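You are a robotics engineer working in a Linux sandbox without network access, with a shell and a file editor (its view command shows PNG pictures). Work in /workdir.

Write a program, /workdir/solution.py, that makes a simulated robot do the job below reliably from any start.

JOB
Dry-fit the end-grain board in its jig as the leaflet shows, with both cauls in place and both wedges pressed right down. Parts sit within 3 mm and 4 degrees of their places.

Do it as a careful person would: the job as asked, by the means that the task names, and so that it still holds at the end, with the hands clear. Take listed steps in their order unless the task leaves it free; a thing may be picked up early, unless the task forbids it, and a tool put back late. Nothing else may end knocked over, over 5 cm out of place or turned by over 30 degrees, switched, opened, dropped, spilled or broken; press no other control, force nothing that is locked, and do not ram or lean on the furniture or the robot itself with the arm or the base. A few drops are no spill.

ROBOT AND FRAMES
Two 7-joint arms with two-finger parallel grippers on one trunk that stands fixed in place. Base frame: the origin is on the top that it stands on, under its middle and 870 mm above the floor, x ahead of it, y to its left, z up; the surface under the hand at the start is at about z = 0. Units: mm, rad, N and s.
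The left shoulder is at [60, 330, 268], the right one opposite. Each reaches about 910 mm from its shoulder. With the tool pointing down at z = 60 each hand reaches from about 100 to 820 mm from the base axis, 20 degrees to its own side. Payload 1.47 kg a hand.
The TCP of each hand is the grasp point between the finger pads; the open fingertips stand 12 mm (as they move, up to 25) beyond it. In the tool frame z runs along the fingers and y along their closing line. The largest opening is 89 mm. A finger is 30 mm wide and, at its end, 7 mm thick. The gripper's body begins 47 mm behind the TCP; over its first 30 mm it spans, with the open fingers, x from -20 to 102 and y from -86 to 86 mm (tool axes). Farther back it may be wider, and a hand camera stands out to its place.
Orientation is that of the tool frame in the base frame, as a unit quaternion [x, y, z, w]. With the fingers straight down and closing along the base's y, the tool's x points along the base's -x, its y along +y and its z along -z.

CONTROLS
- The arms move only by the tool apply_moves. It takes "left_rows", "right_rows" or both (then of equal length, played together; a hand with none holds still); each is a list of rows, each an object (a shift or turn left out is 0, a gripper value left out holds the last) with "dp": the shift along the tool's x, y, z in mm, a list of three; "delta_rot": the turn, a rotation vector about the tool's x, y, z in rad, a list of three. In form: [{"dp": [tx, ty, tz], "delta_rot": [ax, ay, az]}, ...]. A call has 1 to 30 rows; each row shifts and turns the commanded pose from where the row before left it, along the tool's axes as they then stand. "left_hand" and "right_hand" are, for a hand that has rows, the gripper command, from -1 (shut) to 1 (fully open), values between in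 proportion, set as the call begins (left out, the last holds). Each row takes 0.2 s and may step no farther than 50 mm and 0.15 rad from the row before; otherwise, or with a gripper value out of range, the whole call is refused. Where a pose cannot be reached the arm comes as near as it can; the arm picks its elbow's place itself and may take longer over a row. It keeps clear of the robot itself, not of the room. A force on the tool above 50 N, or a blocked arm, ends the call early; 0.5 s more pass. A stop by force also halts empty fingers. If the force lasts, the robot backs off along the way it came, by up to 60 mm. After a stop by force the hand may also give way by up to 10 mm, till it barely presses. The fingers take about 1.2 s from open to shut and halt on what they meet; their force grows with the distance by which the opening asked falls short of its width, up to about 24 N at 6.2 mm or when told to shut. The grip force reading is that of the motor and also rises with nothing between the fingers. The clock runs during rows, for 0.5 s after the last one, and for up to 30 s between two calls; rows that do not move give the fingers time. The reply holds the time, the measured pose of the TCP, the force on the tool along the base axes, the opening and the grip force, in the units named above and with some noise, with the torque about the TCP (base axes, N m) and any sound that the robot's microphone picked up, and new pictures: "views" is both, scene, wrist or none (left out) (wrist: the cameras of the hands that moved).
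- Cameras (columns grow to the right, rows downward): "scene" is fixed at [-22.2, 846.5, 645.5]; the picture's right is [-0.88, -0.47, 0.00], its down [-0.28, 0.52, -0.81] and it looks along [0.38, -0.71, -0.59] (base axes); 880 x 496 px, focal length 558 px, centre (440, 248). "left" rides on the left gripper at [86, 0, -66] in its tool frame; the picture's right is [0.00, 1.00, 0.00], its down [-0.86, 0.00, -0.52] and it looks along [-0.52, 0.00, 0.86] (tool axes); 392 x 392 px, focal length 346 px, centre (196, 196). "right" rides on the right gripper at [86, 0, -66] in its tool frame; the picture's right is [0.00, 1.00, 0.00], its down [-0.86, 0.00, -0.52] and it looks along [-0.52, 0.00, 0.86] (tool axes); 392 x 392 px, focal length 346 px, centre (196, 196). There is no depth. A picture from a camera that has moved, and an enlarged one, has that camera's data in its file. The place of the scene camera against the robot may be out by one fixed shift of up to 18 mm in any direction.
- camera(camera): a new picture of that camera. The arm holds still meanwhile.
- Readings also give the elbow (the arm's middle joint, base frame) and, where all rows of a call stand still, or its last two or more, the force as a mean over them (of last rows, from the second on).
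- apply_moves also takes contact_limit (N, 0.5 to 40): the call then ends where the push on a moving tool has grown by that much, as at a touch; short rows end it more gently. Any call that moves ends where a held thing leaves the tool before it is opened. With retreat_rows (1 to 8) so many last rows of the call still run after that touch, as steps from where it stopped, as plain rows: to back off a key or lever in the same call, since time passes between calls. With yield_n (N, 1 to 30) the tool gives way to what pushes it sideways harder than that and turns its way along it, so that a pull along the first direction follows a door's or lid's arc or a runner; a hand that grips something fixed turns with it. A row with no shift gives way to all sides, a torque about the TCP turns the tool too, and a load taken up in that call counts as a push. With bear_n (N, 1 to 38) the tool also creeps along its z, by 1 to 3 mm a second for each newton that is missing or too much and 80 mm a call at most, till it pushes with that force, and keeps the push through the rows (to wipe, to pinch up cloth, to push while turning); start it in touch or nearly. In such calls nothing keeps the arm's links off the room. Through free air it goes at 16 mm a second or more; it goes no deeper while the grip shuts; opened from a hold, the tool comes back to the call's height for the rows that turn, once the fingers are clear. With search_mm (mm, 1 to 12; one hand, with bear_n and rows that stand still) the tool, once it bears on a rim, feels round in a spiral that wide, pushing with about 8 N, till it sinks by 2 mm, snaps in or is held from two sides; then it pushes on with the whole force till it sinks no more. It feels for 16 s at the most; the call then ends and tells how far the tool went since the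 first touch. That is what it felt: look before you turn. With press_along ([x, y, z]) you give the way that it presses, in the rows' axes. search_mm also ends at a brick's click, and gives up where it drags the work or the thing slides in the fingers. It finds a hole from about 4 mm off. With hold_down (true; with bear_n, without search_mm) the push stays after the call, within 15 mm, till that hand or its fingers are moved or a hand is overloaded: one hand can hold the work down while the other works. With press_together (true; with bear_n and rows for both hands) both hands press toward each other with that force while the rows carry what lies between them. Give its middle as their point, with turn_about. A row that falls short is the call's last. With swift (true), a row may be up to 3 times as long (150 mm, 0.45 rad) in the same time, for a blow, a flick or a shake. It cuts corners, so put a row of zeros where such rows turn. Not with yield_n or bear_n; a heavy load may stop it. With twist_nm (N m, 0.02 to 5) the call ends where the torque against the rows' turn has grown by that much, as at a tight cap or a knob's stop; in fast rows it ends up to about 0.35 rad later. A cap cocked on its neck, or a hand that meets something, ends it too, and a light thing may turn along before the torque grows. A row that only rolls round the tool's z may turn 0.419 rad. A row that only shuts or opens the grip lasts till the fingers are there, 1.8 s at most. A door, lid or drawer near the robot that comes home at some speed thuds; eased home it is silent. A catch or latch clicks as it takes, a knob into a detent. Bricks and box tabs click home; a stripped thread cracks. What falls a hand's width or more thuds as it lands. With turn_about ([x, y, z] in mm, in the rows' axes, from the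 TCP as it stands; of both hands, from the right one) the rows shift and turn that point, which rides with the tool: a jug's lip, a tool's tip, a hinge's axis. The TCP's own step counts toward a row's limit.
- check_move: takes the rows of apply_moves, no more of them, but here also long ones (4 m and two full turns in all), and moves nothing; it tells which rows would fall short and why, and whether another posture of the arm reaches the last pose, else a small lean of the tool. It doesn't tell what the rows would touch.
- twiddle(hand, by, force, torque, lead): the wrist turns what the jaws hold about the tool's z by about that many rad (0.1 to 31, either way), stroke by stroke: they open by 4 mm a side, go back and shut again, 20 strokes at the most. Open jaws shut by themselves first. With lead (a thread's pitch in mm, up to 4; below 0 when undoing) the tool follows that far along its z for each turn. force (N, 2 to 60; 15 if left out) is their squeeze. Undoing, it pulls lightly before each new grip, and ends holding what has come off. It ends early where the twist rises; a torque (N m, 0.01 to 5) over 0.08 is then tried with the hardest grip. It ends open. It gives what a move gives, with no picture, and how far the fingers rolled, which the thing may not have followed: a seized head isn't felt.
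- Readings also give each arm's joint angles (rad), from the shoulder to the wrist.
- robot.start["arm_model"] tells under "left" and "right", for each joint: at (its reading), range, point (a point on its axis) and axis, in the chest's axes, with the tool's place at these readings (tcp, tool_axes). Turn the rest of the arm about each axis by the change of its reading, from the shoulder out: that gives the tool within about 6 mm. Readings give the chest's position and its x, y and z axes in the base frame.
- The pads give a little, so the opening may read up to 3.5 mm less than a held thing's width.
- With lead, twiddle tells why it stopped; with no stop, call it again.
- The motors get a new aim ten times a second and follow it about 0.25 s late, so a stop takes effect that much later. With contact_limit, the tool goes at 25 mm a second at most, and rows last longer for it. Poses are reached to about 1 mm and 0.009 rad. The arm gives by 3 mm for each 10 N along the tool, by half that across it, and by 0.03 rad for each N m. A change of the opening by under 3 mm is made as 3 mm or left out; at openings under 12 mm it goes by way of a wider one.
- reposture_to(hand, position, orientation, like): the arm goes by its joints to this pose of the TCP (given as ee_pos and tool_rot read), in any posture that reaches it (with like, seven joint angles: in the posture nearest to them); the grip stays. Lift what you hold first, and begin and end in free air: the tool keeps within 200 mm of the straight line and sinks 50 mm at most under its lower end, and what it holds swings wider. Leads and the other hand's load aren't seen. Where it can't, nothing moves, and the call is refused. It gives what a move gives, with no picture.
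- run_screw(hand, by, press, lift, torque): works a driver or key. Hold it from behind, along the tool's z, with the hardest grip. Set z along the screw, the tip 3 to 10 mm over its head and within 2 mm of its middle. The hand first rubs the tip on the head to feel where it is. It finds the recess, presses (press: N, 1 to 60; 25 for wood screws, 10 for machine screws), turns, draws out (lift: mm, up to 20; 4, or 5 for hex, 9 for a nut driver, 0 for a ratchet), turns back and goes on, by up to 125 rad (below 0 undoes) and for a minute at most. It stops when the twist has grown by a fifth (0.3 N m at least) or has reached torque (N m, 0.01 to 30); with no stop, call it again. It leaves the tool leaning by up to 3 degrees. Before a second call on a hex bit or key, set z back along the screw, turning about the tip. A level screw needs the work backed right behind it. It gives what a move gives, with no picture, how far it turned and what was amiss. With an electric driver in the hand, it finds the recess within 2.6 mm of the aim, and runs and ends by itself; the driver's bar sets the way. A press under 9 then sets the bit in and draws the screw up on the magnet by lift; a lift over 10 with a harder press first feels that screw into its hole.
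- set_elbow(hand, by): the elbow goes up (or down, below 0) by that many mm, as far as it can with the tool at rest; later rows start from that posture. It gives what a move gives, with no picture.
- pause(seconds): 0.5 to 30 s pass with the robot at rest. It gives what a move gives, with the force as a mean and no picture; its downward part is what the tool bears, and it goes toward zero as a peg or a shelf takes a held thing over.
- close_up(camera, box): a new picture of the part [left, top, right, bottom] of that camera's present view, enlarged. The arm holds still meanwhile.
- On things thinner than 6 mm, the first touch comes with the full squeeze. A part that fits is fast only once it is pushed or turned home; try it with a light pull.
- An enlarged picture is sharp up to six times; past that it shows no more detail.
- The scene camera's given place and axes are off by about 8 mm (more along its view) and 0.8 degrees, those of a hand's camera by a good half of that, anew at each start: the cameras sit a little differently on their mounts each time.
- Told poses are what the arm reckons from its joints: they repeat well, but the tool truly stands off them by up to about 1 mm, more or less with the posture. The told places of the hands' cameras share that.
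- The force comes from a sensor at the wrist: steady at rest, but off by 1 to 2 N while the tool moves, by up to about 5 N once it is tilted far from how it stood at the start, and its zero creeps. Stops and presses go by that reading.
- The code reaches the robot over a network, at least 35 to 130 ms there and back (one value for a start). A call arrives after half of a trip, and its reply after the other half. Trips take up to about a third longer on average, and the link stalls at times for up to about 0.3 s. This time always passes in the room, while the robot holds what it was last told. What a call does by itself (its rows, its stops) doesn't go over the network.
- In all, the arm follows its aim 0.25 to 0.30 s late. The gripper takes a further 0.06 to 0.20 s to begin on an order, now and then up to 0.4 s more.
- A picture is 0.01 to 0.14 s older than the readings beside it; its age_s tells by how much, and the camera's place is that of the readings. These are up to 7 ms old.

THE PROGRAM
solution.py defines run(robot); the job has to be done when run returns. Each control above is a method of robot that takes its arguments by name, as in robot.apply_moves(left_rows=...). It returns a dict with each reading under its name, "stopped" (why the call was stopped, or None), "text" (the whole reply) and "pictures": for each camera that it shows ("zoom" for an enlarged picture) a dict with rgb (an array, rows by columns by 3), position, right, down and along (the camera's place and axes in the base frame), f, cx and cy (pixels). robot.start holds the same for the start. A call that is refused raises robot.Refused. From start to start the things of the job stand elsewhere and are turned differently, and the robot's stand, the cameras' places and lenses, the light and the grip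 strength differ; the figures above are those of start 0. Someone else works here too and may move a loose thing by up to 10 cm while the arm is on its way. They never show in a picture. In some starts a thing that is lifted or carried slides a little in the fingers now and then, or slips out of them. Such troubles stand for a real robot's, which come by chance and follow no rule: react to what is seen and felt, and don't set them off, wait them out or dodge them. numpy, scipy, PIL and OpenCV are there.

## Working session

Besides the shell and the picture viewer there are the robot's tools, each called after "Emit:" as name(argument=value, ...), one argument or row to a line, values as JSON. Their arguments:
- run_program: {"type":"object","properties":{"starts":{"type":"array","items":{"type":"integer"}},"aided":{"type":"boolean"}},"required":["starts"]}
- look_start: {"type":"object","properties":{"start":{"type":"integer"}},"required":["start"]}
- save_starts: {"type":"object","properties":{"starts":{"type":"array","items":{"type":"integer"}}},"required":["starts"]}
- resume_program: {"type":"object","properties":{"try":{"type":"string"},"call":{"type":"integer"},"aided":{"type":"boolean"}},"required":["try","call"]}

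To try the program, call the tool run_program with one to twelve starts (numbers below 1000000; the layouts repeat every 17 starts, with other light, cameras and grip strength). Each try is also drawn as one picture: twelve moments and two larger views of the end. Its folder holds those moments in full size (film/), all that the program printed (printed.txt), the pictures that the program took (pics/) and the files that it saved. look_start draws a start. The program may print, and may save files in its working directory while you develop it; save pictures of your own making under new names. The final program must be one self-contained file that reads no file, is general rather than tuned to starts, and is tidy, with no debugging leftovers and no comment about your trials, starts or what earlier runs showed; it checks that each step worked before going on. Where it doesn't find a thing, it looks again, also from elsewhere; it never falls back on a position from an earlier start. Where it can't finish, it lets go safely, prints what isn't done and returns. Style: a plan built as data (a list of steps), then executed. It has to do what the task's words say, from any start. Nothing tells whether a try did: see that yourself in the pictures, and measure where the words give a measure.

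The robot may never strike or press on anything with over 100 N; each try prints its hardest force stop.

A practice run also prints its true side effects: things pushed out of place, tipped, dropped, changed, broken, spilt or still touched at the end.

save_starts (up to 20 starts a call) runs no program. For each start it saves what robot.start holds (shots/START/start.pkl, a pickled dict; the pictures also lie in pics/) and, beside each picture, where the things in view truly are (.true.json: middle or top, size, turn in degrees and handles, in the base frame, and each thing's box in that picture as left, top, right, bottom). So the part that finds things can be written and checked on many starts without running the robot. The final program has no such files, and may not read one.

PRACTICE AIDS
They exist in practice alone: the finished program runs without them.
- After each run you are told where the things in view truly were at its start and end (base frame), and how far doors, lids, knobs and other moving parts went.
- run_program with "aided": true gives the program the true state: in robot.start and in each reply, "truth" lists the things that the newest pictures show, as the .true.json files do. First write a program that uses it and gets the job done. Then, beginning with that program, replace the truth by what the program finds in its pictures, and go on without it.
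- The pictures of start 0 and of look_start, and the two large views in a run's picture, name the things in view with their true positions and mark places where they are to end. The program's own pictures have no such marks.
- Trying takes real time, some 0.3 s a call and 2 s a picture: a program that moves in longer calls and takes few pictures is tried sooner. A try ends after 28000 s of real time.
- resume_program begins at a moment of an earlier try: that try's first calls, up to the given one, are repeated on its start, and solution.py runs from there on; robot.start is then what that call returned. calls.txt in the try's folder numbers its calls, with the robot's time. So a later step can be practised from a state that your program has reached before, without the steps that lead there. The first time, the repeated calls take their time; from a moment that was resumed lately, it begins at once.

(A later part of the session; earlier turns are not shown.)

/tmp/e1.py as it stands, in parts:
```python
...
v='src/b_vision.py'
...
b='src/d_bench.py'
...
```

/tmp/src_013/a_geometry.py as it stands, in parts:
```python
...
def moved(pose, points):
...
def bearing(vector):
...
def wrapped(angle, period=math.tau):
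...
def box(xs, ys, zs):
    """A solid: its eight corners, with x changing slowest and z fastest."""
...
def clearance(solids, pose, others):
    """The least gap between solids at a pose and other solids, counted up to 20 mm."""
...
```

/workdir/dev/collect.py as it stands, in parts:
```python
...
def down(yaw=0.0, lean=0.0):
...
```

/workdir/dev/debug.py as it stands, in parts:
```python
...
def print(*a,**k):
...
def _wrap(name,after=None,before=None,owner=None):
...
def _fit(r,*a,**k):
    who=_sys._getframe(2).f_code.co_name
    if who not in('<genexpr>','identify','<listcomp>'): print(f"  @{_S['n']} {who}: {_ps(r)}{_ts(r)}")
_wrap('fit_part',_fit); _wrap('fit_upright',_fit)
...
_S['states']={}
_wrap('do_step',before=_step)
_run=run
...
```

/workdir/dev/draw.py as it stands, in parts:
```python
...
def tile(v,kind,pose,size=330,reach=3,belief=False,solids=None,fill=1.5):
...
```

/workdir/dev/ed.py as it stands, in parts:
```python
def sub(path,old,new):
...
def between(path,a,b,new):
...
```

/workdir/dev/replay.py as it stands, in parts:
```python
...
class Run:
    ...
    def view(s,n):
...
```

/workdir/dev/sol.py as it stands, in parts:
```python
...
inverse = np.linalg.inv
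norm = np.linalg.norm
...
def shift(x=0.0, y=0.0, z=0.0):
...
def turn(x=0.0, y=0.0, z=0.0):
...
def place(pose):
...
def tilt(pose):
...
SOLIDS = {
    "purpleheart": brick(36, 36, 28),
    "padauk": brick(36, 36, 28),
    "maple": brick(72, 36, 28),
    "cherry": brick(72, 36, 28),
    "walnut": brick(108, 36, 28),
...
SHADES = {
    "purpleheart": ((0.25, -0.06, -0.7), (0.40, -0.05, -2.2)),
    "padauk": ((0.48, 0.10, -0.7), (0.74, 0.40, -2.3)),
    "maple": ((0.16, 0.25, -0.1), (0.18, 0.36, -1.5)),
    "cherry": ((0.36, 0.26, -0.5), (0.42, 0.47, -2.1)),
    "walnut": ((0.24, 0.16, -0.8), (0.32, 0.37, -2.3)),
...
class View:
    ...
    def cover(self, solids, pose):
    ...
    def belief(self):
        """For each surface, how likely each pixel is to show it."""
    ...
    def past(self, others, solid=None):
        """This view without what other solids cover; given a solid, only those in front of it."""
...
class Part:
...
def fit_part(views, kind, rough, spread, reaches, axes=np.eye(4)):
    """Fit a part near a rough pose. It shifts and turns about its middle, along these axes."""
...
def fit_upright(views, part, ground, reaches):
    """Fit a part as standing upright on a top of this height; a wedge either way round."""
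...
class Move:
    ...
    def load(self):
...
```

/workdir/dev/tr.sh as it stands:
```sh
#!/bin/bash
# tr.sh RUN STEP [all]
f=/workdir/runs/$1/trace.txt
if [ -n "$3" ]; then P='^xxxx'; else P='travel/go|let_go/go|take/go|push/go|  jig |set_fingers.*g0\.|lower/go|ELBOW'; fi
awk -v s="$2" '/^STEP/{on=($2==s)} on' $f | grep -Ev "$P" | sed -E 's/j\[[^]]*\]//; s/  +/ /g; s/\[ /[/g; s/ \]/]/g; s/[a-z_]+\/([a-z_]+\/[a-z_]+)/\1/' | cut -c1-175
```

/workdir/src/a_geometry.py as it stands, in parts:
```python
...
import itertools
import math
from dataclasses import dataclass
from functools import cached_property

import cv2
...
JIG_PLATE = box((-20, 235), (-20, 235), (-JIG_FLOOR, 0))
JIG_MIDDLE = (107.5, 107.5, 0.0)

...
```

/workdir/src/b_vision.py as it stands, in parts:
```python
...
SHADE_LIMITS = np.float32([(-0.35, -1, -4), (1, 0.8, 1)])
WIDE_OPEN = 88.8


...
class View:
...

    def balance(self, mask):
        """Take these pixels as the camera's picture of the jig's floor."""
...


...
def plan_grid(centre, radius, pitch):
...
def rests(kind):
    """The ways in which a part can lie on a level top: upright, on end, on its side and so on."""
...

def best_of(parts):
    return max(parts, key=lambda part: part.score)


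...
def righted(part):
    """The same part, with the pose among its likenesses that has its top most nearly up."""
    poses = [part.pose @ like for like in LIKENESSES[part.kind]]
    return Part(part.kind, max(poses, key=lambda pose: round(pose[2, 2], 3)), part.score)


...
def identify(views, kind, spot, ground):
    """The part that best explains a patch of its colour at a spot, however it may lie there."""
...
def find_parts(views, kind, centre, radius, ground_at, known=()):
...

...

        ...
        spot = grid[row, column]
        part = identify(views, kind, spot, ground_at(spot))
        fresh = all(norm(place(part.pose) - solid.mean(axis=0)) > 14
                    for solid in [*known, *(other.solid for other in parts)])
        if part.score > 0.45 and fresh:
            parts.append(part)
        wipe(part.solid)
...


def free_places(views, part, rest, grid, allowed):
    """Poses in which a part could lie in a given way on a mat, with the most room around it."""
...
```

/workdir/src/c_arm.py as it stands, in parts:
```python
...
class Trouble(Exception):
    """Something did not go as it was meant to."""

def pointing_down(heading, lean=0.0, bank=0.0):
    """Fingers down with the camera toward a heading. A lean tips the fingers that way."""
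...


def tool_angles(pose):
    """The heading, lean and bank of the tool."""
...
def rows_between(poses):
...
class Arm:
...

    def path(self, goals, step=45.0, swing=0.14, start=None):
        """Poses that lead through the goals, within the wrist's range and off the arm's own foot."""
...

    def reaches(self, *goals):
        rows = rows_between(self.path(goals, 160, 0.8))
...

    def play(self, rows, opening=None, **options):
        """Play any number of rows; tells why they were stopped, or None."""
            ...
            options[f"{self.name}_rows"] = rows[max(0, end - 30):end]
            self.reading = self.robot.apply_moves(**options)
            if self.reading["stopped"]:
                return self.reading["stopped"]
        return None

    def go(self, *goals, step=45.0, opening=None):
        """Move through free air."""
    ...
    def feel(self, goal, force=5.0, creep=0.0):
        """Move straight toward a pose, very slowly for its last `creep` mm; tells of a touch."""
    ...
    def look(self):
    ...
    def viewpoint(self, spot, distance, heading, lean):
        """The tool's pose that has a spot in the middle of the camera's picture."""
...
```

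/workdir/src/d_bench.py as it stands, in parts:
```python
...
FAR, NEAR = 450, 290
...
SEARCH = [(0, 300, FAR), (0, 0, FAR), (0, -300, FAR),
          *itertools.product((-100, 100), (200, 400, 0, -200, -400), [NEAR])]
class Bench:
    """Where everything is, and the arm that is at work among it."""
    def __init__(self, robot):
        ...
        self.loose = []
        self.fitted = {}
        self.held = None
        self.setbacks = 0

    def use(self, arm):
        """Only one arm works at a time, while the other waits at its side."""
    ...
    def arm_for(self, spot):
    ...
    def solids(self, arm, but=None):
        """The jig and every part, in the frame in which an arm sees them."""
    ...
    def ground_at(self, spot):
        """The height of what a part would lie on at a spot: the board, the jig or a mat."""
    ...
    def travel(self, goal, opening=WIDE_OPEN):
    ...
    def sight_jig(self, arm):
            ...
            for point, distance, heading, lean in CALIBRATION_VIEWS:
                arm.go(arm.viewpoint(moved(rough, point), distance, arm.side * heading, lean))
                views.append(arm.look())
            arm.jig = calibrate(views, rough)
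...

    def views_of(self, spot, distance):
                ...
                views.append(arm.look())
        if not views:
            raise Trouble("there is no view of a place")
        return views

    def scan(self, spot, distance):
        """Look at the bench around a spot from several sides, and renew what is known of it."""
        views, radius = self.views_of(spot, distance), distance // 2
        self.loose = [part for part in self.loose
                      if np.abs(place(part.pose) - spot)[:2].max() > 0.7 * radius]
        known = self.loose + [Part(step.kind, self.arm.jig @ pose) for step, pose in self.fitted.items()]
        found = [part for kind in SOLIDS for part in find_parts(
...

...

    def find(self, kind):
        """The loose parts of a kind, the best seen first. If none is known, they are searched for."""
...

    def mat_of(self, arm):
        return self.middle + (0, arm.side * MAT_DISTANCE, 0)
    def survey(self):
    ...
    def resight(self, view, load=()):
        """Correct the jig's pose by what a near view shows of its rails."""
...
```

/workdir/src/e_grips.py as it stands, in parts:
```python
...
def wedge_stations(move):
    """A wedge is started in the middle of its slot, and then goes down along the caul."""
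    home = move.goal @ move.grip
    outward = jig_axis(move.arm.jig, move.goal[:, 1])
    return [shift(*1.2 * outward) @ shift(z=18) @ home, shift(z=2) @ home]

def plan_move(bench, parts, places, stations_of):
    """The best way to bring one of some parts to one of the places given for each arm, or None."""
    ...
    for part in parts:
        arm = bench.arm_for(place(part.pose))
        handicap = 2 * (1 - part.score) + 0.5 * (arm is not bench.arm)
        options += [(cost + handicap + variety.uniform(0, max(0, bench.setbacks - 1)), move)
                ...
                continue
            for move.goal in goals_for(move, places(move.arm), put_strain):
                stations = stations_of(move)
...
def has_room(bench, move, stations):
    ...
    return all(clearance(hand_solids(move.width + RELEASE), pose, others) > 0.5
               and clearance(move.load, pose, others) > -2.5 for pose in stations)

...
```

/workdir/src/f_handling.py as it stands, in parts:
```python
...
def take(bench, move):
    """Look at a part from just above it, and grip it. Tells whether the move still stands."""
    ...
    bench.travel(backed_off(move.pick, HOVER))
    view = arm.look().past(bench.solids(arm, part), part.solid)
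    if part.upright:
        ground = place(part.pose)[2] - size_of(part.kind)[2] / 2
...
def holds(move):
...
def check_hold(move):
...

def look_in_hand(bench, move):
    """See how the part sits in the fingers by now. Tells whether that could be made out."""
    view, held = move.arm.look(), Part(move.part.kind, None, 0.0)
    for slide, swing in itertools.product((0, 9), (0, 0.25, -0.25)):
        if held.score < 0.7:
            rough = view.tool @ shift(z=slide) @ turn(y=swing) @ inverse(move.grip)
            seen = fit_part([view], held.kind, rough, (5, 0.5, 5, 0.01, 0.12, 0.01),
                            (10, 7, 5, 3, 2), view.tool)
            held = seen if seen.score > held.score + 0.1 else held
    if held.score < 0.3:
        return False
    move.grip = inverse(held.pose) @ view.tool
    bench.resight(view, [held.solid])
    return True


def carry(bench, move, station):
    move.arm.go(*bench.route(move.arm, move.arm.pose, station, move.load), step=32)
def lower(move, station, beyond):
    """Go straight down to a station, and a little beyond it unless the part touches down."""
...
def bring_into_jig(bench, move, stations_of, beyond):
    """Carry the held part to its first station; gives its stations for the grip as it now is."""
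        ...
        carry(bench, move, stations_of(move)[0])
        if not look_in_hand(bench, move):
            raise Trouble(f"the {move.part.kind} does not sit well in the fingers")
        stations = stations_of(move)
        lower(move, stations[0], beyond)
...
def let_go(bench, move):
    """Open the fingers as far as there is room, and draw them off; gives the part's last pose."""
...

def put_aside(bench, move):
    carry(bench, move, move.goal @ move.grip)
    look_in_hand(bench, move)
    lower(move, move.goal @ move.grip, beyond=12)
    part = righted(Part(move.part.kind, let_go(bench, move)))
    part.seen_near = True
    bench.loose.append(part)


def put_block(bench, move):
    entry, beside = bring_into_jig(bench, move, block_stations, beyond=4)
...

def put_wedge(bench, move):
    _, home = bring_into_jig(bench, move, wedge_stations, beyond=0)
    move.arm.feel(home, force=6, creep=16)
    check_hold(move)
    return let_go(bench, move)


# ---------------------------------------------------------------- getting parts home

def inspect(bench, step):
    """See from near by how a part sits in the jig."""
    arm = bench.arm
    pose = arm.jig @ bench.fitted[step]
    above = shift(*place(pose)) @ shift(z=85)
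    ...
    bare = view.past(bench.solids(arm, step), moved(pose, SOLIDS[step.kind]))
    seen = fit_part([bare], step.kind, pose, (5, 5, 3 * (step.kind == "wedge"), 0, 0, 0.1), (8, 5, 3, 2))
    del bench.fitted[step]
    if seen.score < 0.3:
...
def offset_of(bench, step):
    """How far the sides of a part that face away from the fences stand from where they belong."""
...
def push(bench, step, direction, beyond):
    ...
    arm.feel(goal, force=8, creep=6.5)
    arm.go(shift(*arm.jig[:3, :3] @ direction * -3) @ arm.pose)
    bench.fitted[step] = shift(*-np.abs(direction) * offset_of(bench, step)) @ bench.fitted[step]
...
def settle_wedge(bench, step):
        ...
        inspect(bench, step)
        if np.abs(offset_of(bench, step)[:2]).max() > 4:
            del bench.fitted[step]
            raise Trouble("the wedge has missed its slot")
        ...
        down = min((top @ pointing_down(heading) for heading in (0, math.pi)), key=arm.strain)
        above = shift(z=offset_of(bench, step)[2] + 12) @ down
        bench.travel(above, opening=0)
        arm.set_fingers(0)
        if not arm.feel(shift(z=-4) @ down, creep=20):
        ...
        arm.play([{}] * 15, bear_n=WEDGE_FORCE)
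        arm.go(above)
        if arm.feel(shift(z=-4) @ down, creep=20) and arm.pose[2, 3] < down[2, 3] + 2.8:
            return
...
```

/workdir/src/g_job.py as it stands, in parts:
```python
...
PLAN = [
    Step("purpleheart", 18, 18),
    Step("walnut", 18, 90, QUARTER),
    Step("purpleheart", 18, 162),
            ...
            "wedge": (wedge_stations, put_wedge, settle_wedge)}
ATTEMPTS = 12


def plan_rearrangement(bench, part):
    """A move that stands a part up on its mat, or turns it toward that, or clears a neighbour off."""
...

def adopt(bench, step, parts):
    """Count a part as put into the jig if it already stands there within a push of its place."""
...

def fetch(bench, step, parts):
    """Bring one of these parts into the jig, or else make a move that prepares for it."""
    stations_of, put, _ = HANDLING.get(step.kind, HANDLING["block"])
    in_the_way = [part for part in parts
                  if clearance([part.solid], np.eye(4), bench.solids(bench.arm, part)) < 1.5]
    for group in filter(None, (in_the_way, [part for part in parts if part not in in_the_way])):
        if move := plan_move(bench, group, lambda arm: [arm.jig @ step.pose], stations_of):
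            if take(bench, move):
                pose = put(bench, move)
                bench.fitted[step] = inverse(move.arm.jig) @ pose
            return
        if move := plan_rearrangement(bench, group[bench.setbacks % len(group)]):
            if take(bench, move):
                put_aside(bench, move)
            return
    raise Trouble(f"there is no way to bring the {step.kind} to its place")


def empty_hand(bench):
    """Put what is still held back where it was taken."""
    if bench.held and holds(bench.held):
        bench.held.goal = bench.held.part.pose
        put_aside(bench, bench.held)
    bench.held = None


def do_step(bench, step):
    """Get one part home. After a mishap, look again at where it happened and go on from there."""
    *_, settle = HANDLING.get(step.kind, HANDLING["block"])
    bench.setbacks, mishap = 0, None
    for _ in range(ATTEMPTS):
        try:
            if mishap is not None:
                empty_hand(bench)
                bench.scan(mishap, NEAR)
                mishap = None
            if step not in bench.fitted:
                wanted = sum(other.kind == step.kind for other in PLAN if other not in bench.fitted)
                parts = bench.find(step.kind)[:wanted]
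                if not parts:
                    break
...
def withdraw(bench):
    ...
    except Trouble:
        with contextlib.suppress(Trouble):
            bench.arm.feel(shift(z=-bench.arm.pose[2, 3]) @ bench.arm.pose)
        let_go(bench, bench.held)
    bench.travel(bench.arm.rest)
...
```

```bash
cd /workdir && export OMP_NUM_THREADS=1 OPENBLAS_NUM_THREADS=1 && cat dev/draw.py; dev/tr.sh 014_start11 6 all | head -14; cat > dev/t9.py <<'E'
from replay import *
L=[]
for d in sorted(glob.glob('runs/01[34]_*')):
    txt=open(d+'/trace.txt').read(); best={}
    for n,w,k,s in re.findall(r'@(\d+) (look_in_hand|inspect|take): (\w+) .*? s([\d.]+)',txt):
        best[int(n),w,k]=max(best.get((int(n),w,k),0),float(s))
    L+=[(s,d,*k) for k,s in best.items()]
L.sort()
for x in L[:36]: print(x)
import pickle; pickle.dump(L,open('/tmp/low.pkl','wb'))
E
python3 dev/t9.py
```

```text
from sol import *
def tile(v,kind,pose,size=330,reach=3,belief=False,solids=None,fill=1.5):
    solids=solids or [SOLIDS[kind]]
    q=v.project(np.concatenate(solids),pose).clip(0,392); c=(q.min(0)+q.max(0))/2; S=size/(np.ptp(q,axis=0).max()*fill+1)
    M=np.array([[S,0,size/2-S*c[0]],[0,S,size/2-S*c[1]]])
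    src=(255*(v.rgb[...,::-1]/255)**.7).astype(np.uint8) if not belief else cv2.cvtColor((v.belief[kind]*255).astype(np.uint8),cv2.COLOR_GRAY2BGR)
    im=cv2.warpAffine(src,M,(size,size),flags=cv2.INTER_CUBIC)
    T=lambda p:((p-c)*S+size/2)
    for s in solids: cv2.polylines(im,[cv2.convexHull((T(v.project(s,pose))*16).astype(np.int32))],True,(255,255,0),1,cv2.LINE_AA,4)
    m=find_marks(v,solids,pose,kind,reach)
    for p,w in zip(m.pixels,m.weights): cv2.circle(im,tuple(T(p).round().astype(int)),2,(0,int(255*w),int(255*(1-w))),-1)
    return im
STEP 6 padauk call 193 t305
 .194 check left hand would fall short: row 6, 7, 8, 9 (row 6: the arm would meet the robot's body; short by 106.0 mm and 0.367 rad; another posture of the arm re
 plan cpu 0.0 left pada [195.2 396. 23.] y4.9 t0 s0.92 grip [-0. 7.2 21.3] w36/56 pick [94.9 -17.2 -0.] put [326. 17. 34.] [-90.3 -17.2 -0.]
 .196 t311 travel/go l n26 [194.5 403.7 99.3] F[-0.5 0.4 -0.5] w88.9 g0.1 
 @197 take: pada [194.8 395.5 23.] y4.9 t0 s0.99 | true [195.0, 396.0, 23.0] y5.0 t0 err [-0.2 -0.5 0.]
 .198 t312 take/go l n2 [194.6 402.4 74.2] F[-0.5 0.1 -0.5] w55.4 g0.1 
 .199 t313 take/set_fingers l n1 [194.7 402.4 74.3] F[-0.3 0.4 -0.5] w55.4 g0.1 
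 .200 t314 take/feel l n7 [194.7 403. 61.2] F[-0.6 0. -0.7] w55.4 g0.0 
 TEXT ["left hand out of reach, approached as far as the arm can: row 4 (row 4: the arm would meet the robot's body; short by 5.0 mm and 0.0 rad)"]
Looking again: the left arm fell short
 .202 t316 travel/go l n3 [193.9 402.6 117.8] F[-0.4 0.3 -0.7] w55.4 g0.0 
 .203 t318 travel/go l n7 [239.3 471.6 195.7] F[0.1 0.1 -0.7] w88.6 g0.1 
 .206 t320 travel/go l n10 [276.5 401.8 196.3] F[0.2 -0.1 0.1] w88.9 g0.0 
 .209 t326 travel/go l n20 [173.6 419.2 211.7] F[0.5 -0.5 0.6] w88.6 g0.1 
(0, 'runs/014_start1', 46, 'take', 'purp')
(0, 'runs/014_start8', 46, 'take', 'purp')
(0.01, 'runs/014_start5', 122, 'take', 'waln')
(0.34, 'runs/014_start15', 491, 'take', 'wedg')
(0.34, 'runs/014_start15', 553, 'take', 'wedg')
(0.38, 'runs/014_start2', 179, 'look_in_hand', 'cher')
(0.43, 'runs/014_start8', 862, 'take', 'wedg')
(0.45, 'runs/014_start13', 205, 'look_in_hand', 'pada')
(0.49, 'runs/014_start2', 250, 'take', 'mapl')
(0.5, 'runs/014_start5', 190, 'look_in_hand', 'cher')
(0.51, 'runs/014_start9', 279, 'inspect', 'pada')
(0.52, 'runs/014_start11', 499, 'inspect', 'wedg')
(0.52, 'runs/014_start2', 256, 'look_in_hand', 'mapl')
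(0.53, 'runs/014_start7', 252, 'take', 'mapl')
(0.54, 'runs/014_start13', 446, 'inspect', 'wedg')
(0.54, 'runs/014_start5', 242, 'look_in_hand', 'cher')
(0.54, 'runs/014_start8', 193, 'look_in_hand', 'cher')
(0.54, 'runs/014_start8', 815, 'inspect', 'wedg')
(0.54, 'runs/014_start9', 242, 'take', 'pada')
(0.55, 'runs/014_start15', 445, 'inspect', 'wedg')
(0.55, 'runs/014_start15', 634, 'inspect', 'wedg')
(0.56, 'runs/014_start13', 258, 'look_in_hand', 'mapl')
(0.57, 'runs/014_start8', 826, 'inspect', 'wedg')
(0.57, 'runs/014_start9', 169, 'look_in_hand', 'mapl')
(0.58, 'runs/014_start10', 179, 'look_in_hand', 'cher')
(0.58, 'runs/014_start13', 232, 'look_in_hand', 'cher')
(0.58, 'runs/014_start8', 269, 'look_in_hand', 'mapl')
(0.58, 'runs/014_start8', 875, 'take', 'wedg')
(0.59, 'runs/014_start16', 183, 'look_in_hand', 'cher')
(0.6, 'runs/014_start10', 257, 'look_in_hand', 'mapl')
(0.6, 'runs/014_start7', 258, 'look_in_hand', 'mapl')
(0.61, 'runs/014_start10', 204, 'look_in_hand', 'pada')
(0.61, 'runs/014_start8', 168, 'look_in_hand', 'mapl')
(0.61, 'runs/014_start9', 348, 'look_in_hand', 'mapl')
(0.62, 'runs/013_start4', 202, 'look_in_hand', 'pada')
(0.63, 'runs/014_start15', 211, 'look_in_hand', 'pada')
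```

```bash
cd /workdir && export OMP_NUM_THREADS=1 OPENBLAS_NUM_THREADS=1 && cat > dev/t10.py <<'E'
from replay import *
from draw import tile
L=[('runs/014_start2',179,'cherry'),('runs/014_start13',205,'padauk'),('runs/014_start2',250,'maple'),('runs/014_start2',256,'maple'),('runs/014_start11',499,'wedge'),('runs/014_start7',252,'maple')]
a=[];b=[]
for d,n,k in L:
    R=Run(d); v=R.view(n)
    m=re.findall(rf'@{n} \w+: {k[:4]} \[(.*?)\] y(\S+) t(\S+) s([\d.]+)(.*)',R.txt); m=max(m,key=lambda x:float(x[3])); print(m)
    pose=shift(*map(float,m[0].split()))@turn(z=math.radians(float(m[1])))
    a.append(tile(v,k,pose,size=260,fill=1.3)); b.append(tile(v,k,pose,size=260,belief=True,fill=1.3))
cv2.imwrite('/tmp/m10.png',np.vstack([np.hstack(a),np.hstack(b)]))
E
python3 dev/t10.py
```

```text
('298.8 -16.2  78.1', '179.8', '0', '0.38', ' | true [299.0, -16.0, 78.0] y0.0 t0 err [-0.2 -0.2  0.1]')
('319.7  46.7  75.6', '0.1', '1', '0.45', ' | true [320.0, 47.0, 76.0] y90.0 t0 err [-0.3 -0.3 -0.4]')
('192.6 283.   23. ', '85.2', '0', '0.49', ' | true [193.0, 283.0, 23.0] y-95.0 t0 err [-0.4 -0.   0. ]')
('279.7 -70.1  78.1', '-90.5', '0', '0.52', ' | true [280.0, -70.0, 78.0] y89.0 t0 err [-0.3 -0.1  0.1]')
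('325.7 -98.   60.5', '-179.9', '0', '0.52', ' | true [327.0, -98.0, 52.0] y-90.0 t24 err [-1.3 -0.   8.5]')
('210.1 304.7  23. ', '90.4', '0', '0.53', ' | true [210.0, 305.0, 23.0] y-90.0 t0 err [ 0.1 -0.3  0. ]')
```

View /tmp/m10.png

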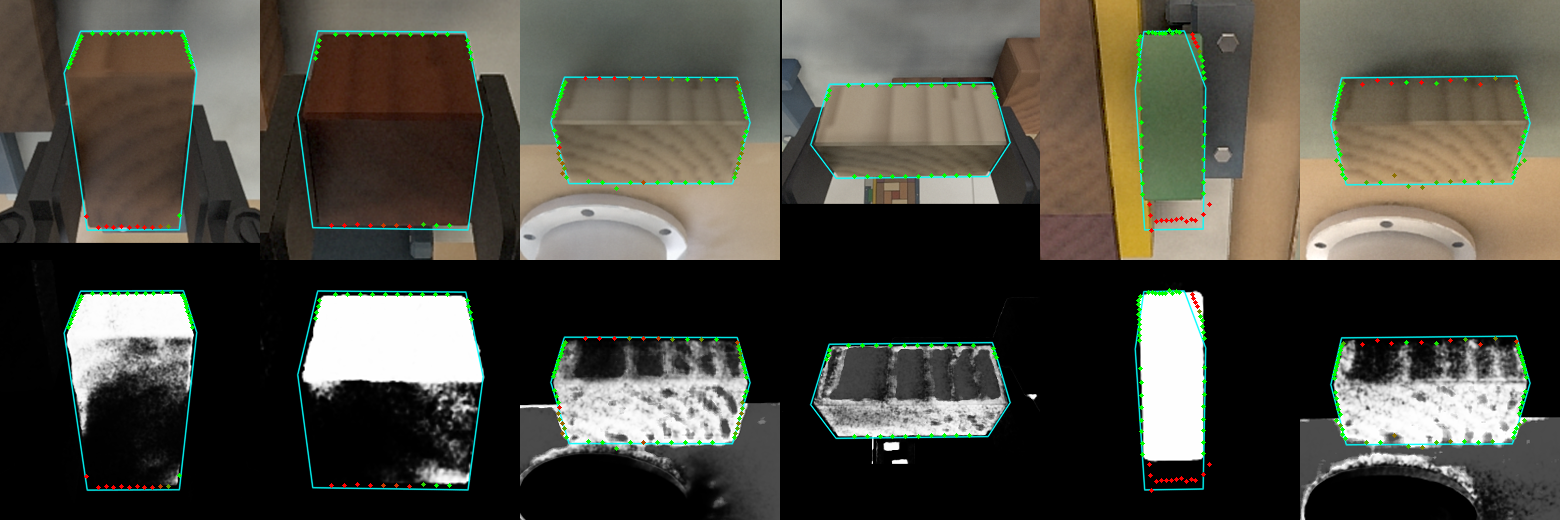

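```bash
cd /workdir && export OMP_NUM_THREADS=1 OPENBLAS_NUM_THREADS=1 && cat > dev/t11.py <<'E'
from replay import *
import collections
WOODS=['purpleheart','padauk','maple','cherry','walnut']
L=pickle.load(open('/tmp/low.pkl','rb'))
res=collections.defaultdict(list); conf=collections.defaultdict(list)
rng=np.random.default_rng(0); Rs={}
for s,d,n,w,k in sorted(L,key=lambda x:x[1:3]):
    kind=[x for x in SOLIDS if x.startswith(k)][0]
    if kind not in WOODS or w=='inspect' or s<0.2 or (s>0.9 and rng.random()<0.7): continue
    R=Rs.setdefault(d,None) or Run(d); Rs[d]=R; v=R.view(n)
    m=max(re.findall(rf'@{n} \w+: {k} \[(.*?)\] y(\S+) t(\S+) s([\d.]+)',R.txt),key=lambda x:float(x[3]))
    p=np.array(m[0].split(),float); t=min(v.truth,key=lambda q:norm(place(q.pose)-p))
    if norm(place(t.pose)-p)>5 or t.tilt>1: continue
    others=[q.solid for q in v.truth if q is not t]
    ins=v.cover([t.solid],np.eye(4))*v.clear>0
    conf[w,kind].append([v.belief[x][ins].mean() for x in SHADES])
    if w=='take': v=v.past(others,t.solid)
    free=v.past(others).clear
    noise=rng.normal(size=3)
    for name,extra in (('strict',[]),('waln',['walnut']),('wal+pur',['walnut','purpleheart']),('all',WOODS)):
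        u=copy.copy(v); u.belief={kind:v.belief[kind]+free*sum(v.belief[x] for x in extra if x!=kind)}
        if w=='take': f=fit_upright([u],Part(kind,shift(*noise[:2]*2)@t.pose),t.pose[2,3]-14,(10,7,5,3,2))
        else:
            r=v.tool@shift(noise[0]*2,0,noise[1]*2)@turn(y=noise[2]*.04)@inverse(v.tool)@t.pose
            f=fit_part([u],kind,r,(5,.5,5,.01,.12,.01),(10,7,5,3,2),v.tool)
        res[w,kind,name].append((f.score,norm(place(f.pose)-place(t.pose)),math.degrees(tilt(f.pose))))
print(list(SHADES))
for k in sorted(conf): print(k,np.mean(conf[k],axis=0))
for k in sorted(res):
    a=np.array(res[k]); print(k,len(a),'score min/med',a[:,0].min().round(2),np.median(a[:,0]).round(2),'err med/max',np.median(a[:,1]).round(1),a[:,1].max().round(1),'tilt max',a[:,2].max().round(1))
E
time python3 dev/t11.py
```

```text
['purpleheart', 'padauk', 'maple', 'cherry', 'walnut', 'caul', 'wedge', 'rail', 'floor', 'mat', 'black']
('look_in_hand', 'cherry') [0.01 0.   0.01 0.59 0.36 0.   0.   0.   0.02 0.   0.01]
('look_in_hand', 'maple') [0.   0.   0.59 0.   0.13 0.   0.   0.   0.02 0.02 0.01]
('look_in_hand', 'padauk') [0.18 0.7  0.   0.03 0.05 0.   0.   0.   0.01 0.01 0.01]
('look_in_hand', 'purpleheart') [0.88 0.   0.   0.   0.01 0.   0.   0.   0.03 0.01 0.06]
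('look_in_hand', 'walnut') [0.03 0.   0.04 0.04 0.81 0.   0.   0.   0.02 0.01 0.04]
('take', 'cherry') [0.   0.   0.02 0.84 0.1  0.   0.   0.   0.01 0.02 0.01]
('take', 'maple') [0.   0.   0.77 0.   0.06 0.   0.   0.   0.01 0.05 0.02]
('take', 'padauk') [0.01 0.88 0.01 0.02 0.04 0.   0.   0.   0.01 0.02 0.01]
('take', 'purpleheart') [0.88 0.   0.   0.   0.02 0.   0.01 0.   0.02 0.03 0.03]
('take', 'walnut') [0.   0.   0.03 0.02 0.89 0.   0.   0.   0.01 0.03 0.01]
('look_in_hand', 'cherry', 'all') 27 score min/med 0.83 0.97 err med/max 1.1 1.9 tilt max 5.2
('look_in_hand', 'cherry', 'strict') 27 score min/med 0.38 0.66 err med/max 1.0 1.7 tilt max 1.4
('look_in_hand', 'cherry', 'wal+pur') 27 score min/med 0.92 0.99 err med/max 0.9 1.7 tilt max 1.7
('look_in_hand', 'cherry', 'waln') 27 score min/med 0.91 0.99 err med/max 0.9 1.7 tilt max 1.7
('look_in_hand', 'maple', 'all') 29 score min/med 0.54 0.81 err med/max 1.0 2.3 tilt max 1.7
('look_in_hand', 'maple', 'strict') 29 score min/med 0.53 0.73 err med/max 1.0 2.4 tilt max 1.6
('look_in_hand', 'maple', 'wal+pur') 29 score min/med 0.54 0.81 err med/max 1.0 2.4 tilt max 1.7
('look_in_hand', 'maple', 'waln') 29 score min/med 0.56 0.81 err med/max 1.0 2.4 tilt max 1.6
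('look_in_hand', 'padauk', 'all') 11 score min/med 0.55 0.96 err med/max 0.8 1.7 tilt max 2.9
('look_in_hand', 'padauk', 'strict') 11 score min/med 0.46 0.74 err med/max 1.0 1.7 tilt max 2.7
('look_in_hand', 'padauk', 'wal+pur') 11 score min/med 0.79 0.96 err med/max 0.8 1.6 tilt max 2.6
('look_in_hand', 'padauk', 'waln') 11 score min/med 0.61 0.84 err med/max 0.8 1.5 tilt max 2.4
('look_in_hand', 'purpleheart', 'all') 24 score min/med 0.65 0.94 err med/max 1.3 3.5 tilt max 4.3
('look_in_hand', 'purpleheart', 'strict') 24 score min/med 0.65 0.97 err med/max 1.2 3.5 tilt max 4.3
('look_in_hand', 'purpleheart', 'wal+pur') 24 score min/med 0.65 0.96 err med/max 1.2 3.5 tilt max 4.3
('look_in_hand', 'purpleheart', 'waln') 24 score min/med 0.65 0.96 err med/max 1.2 3.5 tilt max 4.3
('look_in_hand', 'walnut', 'all') 28 score min/med 0.7 0.95 err med/max 0.8 1.9 tilt max 1.6
('look_in_hand', 'walnut', 'strict') 28 score min/med 0.78 0.96 err med/max 0.7 1.5 tilt max 1.6
('look_in_hand', 'walnut', 'wal+pur') 28 score min/med 0.78 0.96 err med/max 0.7 1.5 tilt max 1.6
('look_in_hand', 'walnut', 'waln') 28 score min/med 0.78 0.96 err med/max 0.7 1.5 tilt max 1.6
('take', 'cherry', 'all') 17 score min/med 0.72 0.96 err med/max 0.7 2.0 tilt max 0.0
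('take', 'cherry', 'strict') 17 score min/med 0.69 0.98 err med/max 0.8 2.0 tilt max 0.0
('take', 'cherry', 'wal+pur') 17 score min/med 0.92 0.98 err med/max 0.8 2.0 tilt max 0.0
('take', 'cherry', 'waln') 17 score min/med 0.91 0.98 err med/max 0.8 2.0 tilt max 0.0
('take', 'maple', 'all') 22 score min/med 0.62 0.82 err med/max 0.6 1.2 tilt max 0.0
('take', 'maple', 'strict') 22 score min/med 0.49 0.8 err med/max 0.6 1.2 tilt max 0.0
('take', 'maple', 'wal+pur') 22 score min/med 0.62 0.82 err med/max 0.6 1.2 tilt max 0.0
('take', 'maple', 'waln') 22 score min/med 0.62 0.81 err med/max 0.6 1.2 tilt max 0.0
('take', 'padauk', 'all') 8 score min/med 0.57 0.77 err med/max 0.7 1.0 tilt max 0.0
('take', 'padauk', 'strict') 8 score min/med 0.96 0.99 err med/max 0.7 1.0 tilt max 0.0
('take', 'padauk', 'wal+pur') 8 score min/med 0.95 0.98 err med/max 0.7 1.0 tilt max 0.0
('take', 'padauk', 'waln') 8 score min/med 0.95 0.98 err med/max 0.7 1.0 tilt max 0.0
('take', 'purpleheart', 'all') 18 score min/med 0.57 0.84 err med/max 1.0 3.4 tilt max 0.0
('take', 'purpleheart', 'strict') 18 score min/med 0.7 0.98 err med/max 1.0 2.2 tilt max 0.0
('take', 'purpleheart', 'wal+pur') 18 score min/med 0.72 0.97 err med/max 1.0 2.4 tilt max 0.0
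('take', 'purpleheart', 'waln') 18 score min/med 0.72 0.97 err med/max 1.0 2.4 tilt max 0.0
('take', 'walnut', 'all') 21 score min/med 0.41 0.98 err med/max 0.9 3.4 tilt max 0.0
('take', 'walnut', 'strict') 21 score min/med 0.74 0.98 err med/max 0.9 1.7 tilt max 0.0
('take', 'walnut', 'wal+pur') 21 score min/med 0.75 0.98 err med/max 0.9 1.7 tilt max 0.0
('take', 'walnut', 'waln') 21 score min/med 0.74 0.98 err med/max 0.9 1.7 tilt max 0.0
real	0m23.621s
user	0m22.253s
sys	0m0.935s
```

```bash
cd /workdir && cp -r src /tmp/src_014 && cat > /tmp/e1.py <<'E'
import sys; sys.path.insert(0,'/workdir/dev')
from ed import *
A,B,C,D,E_,F,G=['src/'+n for n in ('a_geometry.py','b_vision.py','c_arm.py','d_bench.py','e_grips.py','f_handling.py','g_job.py')]
sub(A,"import math\nfrom dataclasses import dataclass\n","import math\nfrom collections import Counter\nfrom dataclasses import dataclass, replace\n")
sub(A,"JIG_MIDDLE = (","JIG_INSIDE = box((0, 210), (0, 210), (0, 200))\nJIG_MIDDLE = (")

sub(B,"WIDE_OPEN = 88.8\n",'''# From near by, gloss and deep shade make these woods look like duller ones.
DULLED = {"padauk": ("purpleheart", "walnut"), "cherry": ("walnut",), "maple": ("walnut",)}
WIDE_OPEN = 88.8
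''')
sub(B,'''    def balance(self, mask):''','''    def expecting(self, kind, others):
        """This view with dull wood taken for a given kind, except where other solids are."""
        dull = sum(self.belief[name] for name in DULLED.get(kind, ()))
        view = copy.copy(self)
        view.belief = {kind: self.belief[kind] + dull * self.past(others).clear}
        return view

    def balance(self, mask):''')
sub(B,'''def best_of(parts):''','''def refit(view, kind, roughs, spread, axes):
    """Fit a part right at the first rough pose, or else widely around each of them in turn."""
    best = fit_part([view], kind, roughs[0], spread, (3, 2, 2), axes)
    for rough in roughs:
        if best.score < 0.85:
            seen = fit_part([view], kind, rough, spread, (10, 7, 5, 3, 2), axes)
            best = seen if seen.score > best.score + 0.06 else best
    return best


def best_of(parts):''')
sub(B,"    return Part(part.kind, max(poses, key=lambda pose: round(pose[2, 2], 3)), part.score)","    return replace(part, pose=max(poses, key=lambda pose: round(pose[2, 2], 3)))")
sub(B,'''        part = identify(views, kind, spot, ground_at(spot))
        fresh = all(norm(place(part.pose) - solid.mean(axis=0)) > 14
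                    for solid in [*known, *(other.solid for other in parts)])
        if part.score > 0.45 and fresh:
''','''        alike = [*known, *(other.solid for other in parts)]
        part = identify([view.past(alike) for view in views], kind, spot, ground_at(spot))
        fresh = all(norm(place(part.pose) - solid.mean(axis=0)) > 14 for solid in alike)
        if part.score > 0.45 and fresh:
''')

between(C,"    def path(self","    def reaches",'''    def sweep(self, first, change, count):
        """Poses along a change of place and tool angles, swinging wide of the arm's own foot."""
        states = np.linspace(first, first + change, count + 1)
        outward = states[:, :2] - self.shoulder[:2]
        radii = norm(outward, axis=1, keepdims=True)
        least = np.linspace(*np.minimum(radii[[0, -1]], 280), count + 1)
        states[:, :2] += outward * np.maximum(least / radii - 1, 0)
        return [shift(*state[:3]) @ pointing_down(*state[3:]) for state in states]

    def path(self, goals, step=45.0, swing=0.14, start=None):
        """Poses that lead through the goals, rolling the wrist the way that its range allows."""
        poses = [self.pose if start is None else start]
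        roll = self.side * self.reading[f"{self.name}_joint angles"][6] if start is None else 0
        roll += wrapped(self.roll(poses[0]) - roll)
        for goal in goals:
            first, last = (np.r_[place(pose), tool_angles(pose)] for pose in (poses[-1], goal))
            change = last - first
            change[3] = wrapped(change[3])
            slew = wrapped(bearing(self.outward(last[:3])) - bearing(self.outward(first[:3])))
            roll += change[3] - slew
            if abs(change[3] - slew) > 0.3:
                change[3] += wrapped(roll) - roll
                roll = wrapped(roll)
            pace = max(max(norm(row["dp"]) / step, norm(row["delta_rot"]) / swing)
                       for row in rows_between(self.sweep(first, change, 12)))
            poses += self.sweep(first, change, max(1, math.ceil(12 * pace)))[1:]
        return poses

''')
sub(C,'''            self.reading = self.robot.apply_moves(**options)
''','''            try:
                self.reading = self.robot.apply_moves(**options)
            except self.robot.Refused as refusal:
                raise Trouble(f"a move was refused ({refusal})") from refusal
''')
sub(C,'''def pointing_down(''','''class Stuck(Exception):
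    """The job cannot go on."""


def pointing_down(''')

sub(D,"        self.fitted = {}\n","        self.fitted = {}\n        self.home = set()\n")
between(D,"    def find(self","    def mat_of",'''    def find(self, kind, count):
        """So many loose parts of a kind, the best seen first; missing ones are searched for."""
        search = [(self.middle + (ahead, self.arm.side * aside, 0), distance)
                  for ahead, aside, distance in SEARCH]
        while True:
            parts = [part for part in self.loose if part.kind == kind]
            sure = sorted(filter(self.sure_of, parts), key=lambda part: -part.score)
            glimpses = [part for part in parts if not part.seen_near and part not in sure]
            if len(sure) >= count or not (glimpses or search):
                return sure[:count]
            if glimpses:
                self.loose.remove(glimpses[0])
                search.insert(0, (place(glimpses[0].pose), NEAR))
            spot, distance = search.pop(0)
            self.use(self.arm_for(spot))
            self.scan(spot, distance)

    def strays(self):
        """The loose parts that lie in the jig or reach into it."""
        return [part for part in filter(self.sure_of, self.loose)
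                if clearance([JIG_INSIDE], self.arm.jig, [part.solid]) < 0]

''')
sub(D,'''        if not views:
            raise Trouble("there is no view of a place")
        return views
''','''        return views
''')
sub(D,'''distance // 2
''','''distance // 2
        if not views:
            return
''')
sub(D,'''                arm.go(arm.viewpoint(moved(rough, point), distance, arm.side * heading, lean))
''','''                with contextlib.suppress(Trouble):
                    arm.go(arm.viewpoint(moved(rough, point), distance, arm.side * heading, lean))
''')

sub(E_,'''    """A wedge is started in the middle of its slot, and then goes down along the caul."""''','''    """A wedge starts over the middle of its slot, and then goes down along the caul."""''')
sub(E_,"shift(*1.2 * outward) @ shift(z=18) @ home","shift(*1.5 * outward) @ shift(z=30) @ home")
sub(E_,"others) > -2.5","others) > -3.5")

sub(F,'''    view = arm.look().past(bench.solids(arm, part), part.solid)
''','''    others = bench.solids(arm, part)
    view = arm.look().expecting(part.kind, others[1:]).past(others, part.solid)
''')
between(F,"def look_in_hand","def carry",'''def look_in_hand(bench, move):
    """See how the part sits in the fingers by now."""
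    kind, view = move.part.kind, move.arm.look()
    roughs = [view.tool @ shift(z=slide) @ turn(y=swing) @ inverse(move.grip)
              for slide, swing in itertools.product((0, 9), (0, 0.25, -0.25))]
    spread = (5, 1, 5, 0.05, 0.12, 0.01) if kind == "wedge" else (5, 0.5, 5, 0.01, 0.12, 0.01)
    held = refit(view.expecting(kind, bench.solids(move.arm)[1:]), kind, roughs, spread, view.tool)
    if held.score < 0.3:
        raise Trouble(f"the {kind} does not sit well in the fingers")
    move.grip = inverse(held.pose) @ view.tool
    bench.resight(view, [held.solid])


''')
sub(F,'''        if not look_in_hand(bench, move):
            raise Trouble(f"the {move.part.kind} does not sit well in the fingers")
''','''        look_in_hand(bench, move)
''')
between(F,"def put_aside","def put_block",'''def put_aside(bench, move):
    carry(bench, move, move.goal @ move.grip)
    lower(move, move.goal @ move.grip, beyond=12)
    let_go(bench, move)
    bench.loose.append(righted(Part(move.part.kind, move.goal, seen_near=True)))


''')
between(F,"def put_wedge","# ---------------------------------------------------------------- getting",'''def put_wedge(bench, move):
    arm = move.arm
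    _, home = bring_into_jig(bench, move, wedge_stations, beyond=0)
    arm.feel(home, force=7, creep=28)
    if arm.pose[2, 3] > home[2, 3] + 5 and holds(move):
        arm.play([{}] * 5, bear_n=10, search_mm=4)
    check_hold(move)
    if arm.pose[2, 3] > home[2, 3] + 12:
        raise Trouble("the wedge does not find its slot")
    return let_go(bench, move)


''')
sub(F,'''    seen = fit_part([bare], step.kind, pose, (5, 5, 3 * (step.kind == "wedge"), 0, 0, 0.1), (8, 5, 3, 2))
''','''    roughs = [pose @ shift(x, y) for x, y in itertools.product((0, 12, -12), repeat=2)]
    spread = (5, 3, 5, 0, 0.2, 0.05) if step.kind == "wedge" else (5, 5, 0, 0, 0, 0.1)
    seen = refit(bare, step.kind, roughs, spread, pose)
''')
sub(F,"@ direction * -3) @ arm.pose)","@ direction * -6.5) @ arm.pose)")
sub(F,'''        if np.abs(offset_of(bench, step)[:2]).max() > 4:
''','''        if (np.abs(place(inverse(step.pose) @ bench.fitted[step])) > (10, 4, 20)).any():
''')
sub(F,'''        above = shift(z=offset_of(bench, step)[2] + 12) @ down
        bench.travel(above, opening=0)
''','''        bench.travel(shift(z=offset_of(bench, step)[2] + 12) @ down, opening=0)
''')
sub(F,"        arm.go(above)\n",'''        arm.play([{"dp": [0, 0, -22]}, {}])\n''')

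sub(G,"ATTEMPTS = 12","ATTEMPTS = 20")
between(G,"def plan_rearrangement","def adopt",'''def rearrange(bench, part):
    """Stand a part up on its mat, or turn it toward that, or clear a neighbour off, if possible."""
    arm = bench.use(bench.arm_for(place(part.pose)))
    views, grid = bench.views_of(bench.mat_of(arm), FAR), plan_grid(bench.mat_of(arm), 200, 2)
    handy = norm(grid - arm.shoulder[:2], axis=2) > 235
    neighbours = [other for other in filter(bench.sure_of, bench.loose)
                  if other is not part and clearance([other.solid], np.eye(4), [part.solid]) < 20]
    for other in (part, *neighbours) if views else ():
        for rest in rests(other.kind)[:1 if other.upright else None]:
            places = free_places(views, other, rest, grid, handy)
            if move := places and plan_move(bench, [other], {arm: places}, plain_stations):
                if take(bench, move):
                    put_aside(bench, move)
                return True
    return False


''')
between(G,"def fetch",None,'''def fetch(bench, step, parts):
    """Bring one of these parts into the jig, or else make a move that prepares for it."""
    stations_of, put, _ = HANDLING.get(step.kind, HANDLING["block"])
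    places = {arm: [arm.jig @ step.pose] for arm in bench.arms}
    in_the_way = [part for part in parts
                  if clearance([part.solid], np.eye(4), bench.solids(bench.arm, part)) < 1.5]
    for group in filter(None, (in_the_way, [part for part in parts if part not in in_the_way])):
        if move := plan_move(bench, group, places, stations_of):
            if take(bench, move):
                pose = put(bench, move)
                bench.fitted[step] = inverse(move.arm.jig) @ pose
            return
        if rearrange(bench, group[bench.setbacks % len(group)]):
            return
    raise Trouble(f"there is no way to bring the {step.kind} to its place")


def advance(bench, step):
    """Get a step's part home, or make one move toward that."""
    *_, settle = HANDLING.get(step.kind, HANDLING["block"])
    parts = []
    if step not in bench.fitted:
        count = sum(other.kind == step.kind for other in PLAN if other not in bench.fitted)
        parts = bench.find(step.kind, count)
        if not parts:
            raise Stuck(f"no {step.kind} was found")
    if any(rearrange(bench, stray) for stray in bench.strays() if stray not in parts):
        return
    if parts and not adopt(bench, step, parts):
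        fetch(bench, step, parts)
    if step in bench.fitted:
        settle(bench, step)
        bench.home.add(step)


def review(bench):
    """Look over the whole jig; a part that is not seen in its place no longer counts as home."""
    arm, views = bench.arm, bench.views_of(bench.middle, NEAR)
    for step in list(bench.home) if views else ():
        pose = arm.jig @ step.pose
        bare = [view.past(bench.solids(arm, step), moved(arm.jig, step.solid)) for view in views]
        seen = fit_part(bare, step.kind, pose, (3, 3, 0, 0, 0, 0.05), (5, 3, 2))
        if seen.score < 0.6 or norm(place(seen.pose) - place(pose)) > 2.8:
            bench.home.remove(step)


def empty_hand(bench):
    """Put what is still held back where it was taken."""
    if bench.held and holds(bench.held):
        bench.held.goal = bench.held.part.pose
        put_aside(bench, bench.held)
    bench.held = None


def recover(bench, mishap):
    """Free the hand and see how things lie around the spot of a mishap."""
    empty_hand(bench)
    bench.scan(mishap, NEAR)
    if bench.home and np.abs(mishap - bench.middle)[:2].max() < 160:
        review(bench)


def steps_left(bench):
    """What is not yet home. Parts that are already in the jig come first, the outermost leading."""
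    left = [step for step in PLAN if step not in bench.home]
    begun = [step for step in reversed(left) if step in bench.fitted]
    return begun + [step for step in left if step not in begun]


def work_through_plan(bench):
    attempts, setbacks, mishap = Counter(), Counter(), None
    while left := steps_left(bench):
        attempts[left[0]] += 1
        if attempts[left[0]] > ATTEMPTS:
            raise Stuck(f"the {left[0]} could not be fitted")
        try:
            if mishap is not None:
                recover(bench, mishap)
            bench.setbacks, mishap = setbacks[left[0]], None
            advance(bench, steps_left(bench)[0])
        except Trouble as trouble:
            print(f"Looking again: {trouble}")
            setbacks[left[0]] += 1
            mishap = place(bench.arm.pose)


def withdraw(bench):
    """Leave nothing in the hand, and take the arm clear of the work."""
    arm = bench.arm
    if arm is None or arm.jig is None:
        return
    with contextlib.suppress(Trouble):
        empty_hand(bench)
    if bench.held:
        with contextlib.suppress(Trouble):
            arm.feel(shift(z=-arm.pose[2, 3]) @ arm.pose)
        let_go(bench, bench.held)
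    bench.travel(arm.rest)


def run(robot):
    bench = Bench(robot)
    try:
        bench.survey()
        work_through_plan(bench)
        review(bench)
        work_through_plan(bench)
        print("The board is dry-fitted, with both cauls in place and both wedges down.")
    except (Trouble, Stuck) as reason:
        left = "; ".join(map(str, steps_left(bench))) or "the last look"
        print(f"Stopped: {reason}. Not done: {left}.")
    with contextlib.suppress(Trouble):
        withdraw(bench)
''')
sub(E_,"places(move.arm)","places[move.arm]")
sub(E_,"        arm = bench.arm_for(place(part.pose))\n","        arm = max(places, key=lambda arm: arm is bench.arm_for(place(part.pose)))\n")
sub('dev/debug.py',"_wrap('do_step',before=_step)","_wrap('advance',before=_step)\n_wrap('refit',_fit)")
sub('dev/debug.py',"'<listcomp>')","'<listcomp>','refit')")
E
python3 /tmp/e1.py && cat dev/resume.py && ./build.sh debug
```

```text
_arm_init=Arm.__init__
def _init(s,robot,name):
    robot.start.setdefault('arm_model',{'left':{'point':[[60,330,0]]},'right':{'point':[[60,-330,0]]}})
    if name+'_ee_pos' not in robot.start: robot.start.update({k:v for k,v in robot.pause(seconds=0.5).items() if k!='pictures'})
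    robot.start.setdefault('pictures',{}).setdefault(name,dict(position=[0,0,0],right=[1,0,0],down=[0,1,0],along=[0,0,1]))
    _arm_init(s,robot,name)
Arm.__init__=_init
def _survey(b):
    for a,(n,j,L) in zip(b.arms,_R['arms']):
        a.jig=j; a.lens.__dict__.update(L)
        if n==_R['arm']: b.arm=a
    b.loose=[Part(*p) for p in _R['loose']]; b.fitted={PLAN[i]:p for i,p in _R['fitted']}
Bench.survey=_survey
_do=do_step
def do_step(b,s):
    return _do(b,s) if _R['step']<=PLAN.index(s)<=_LAST else None
```

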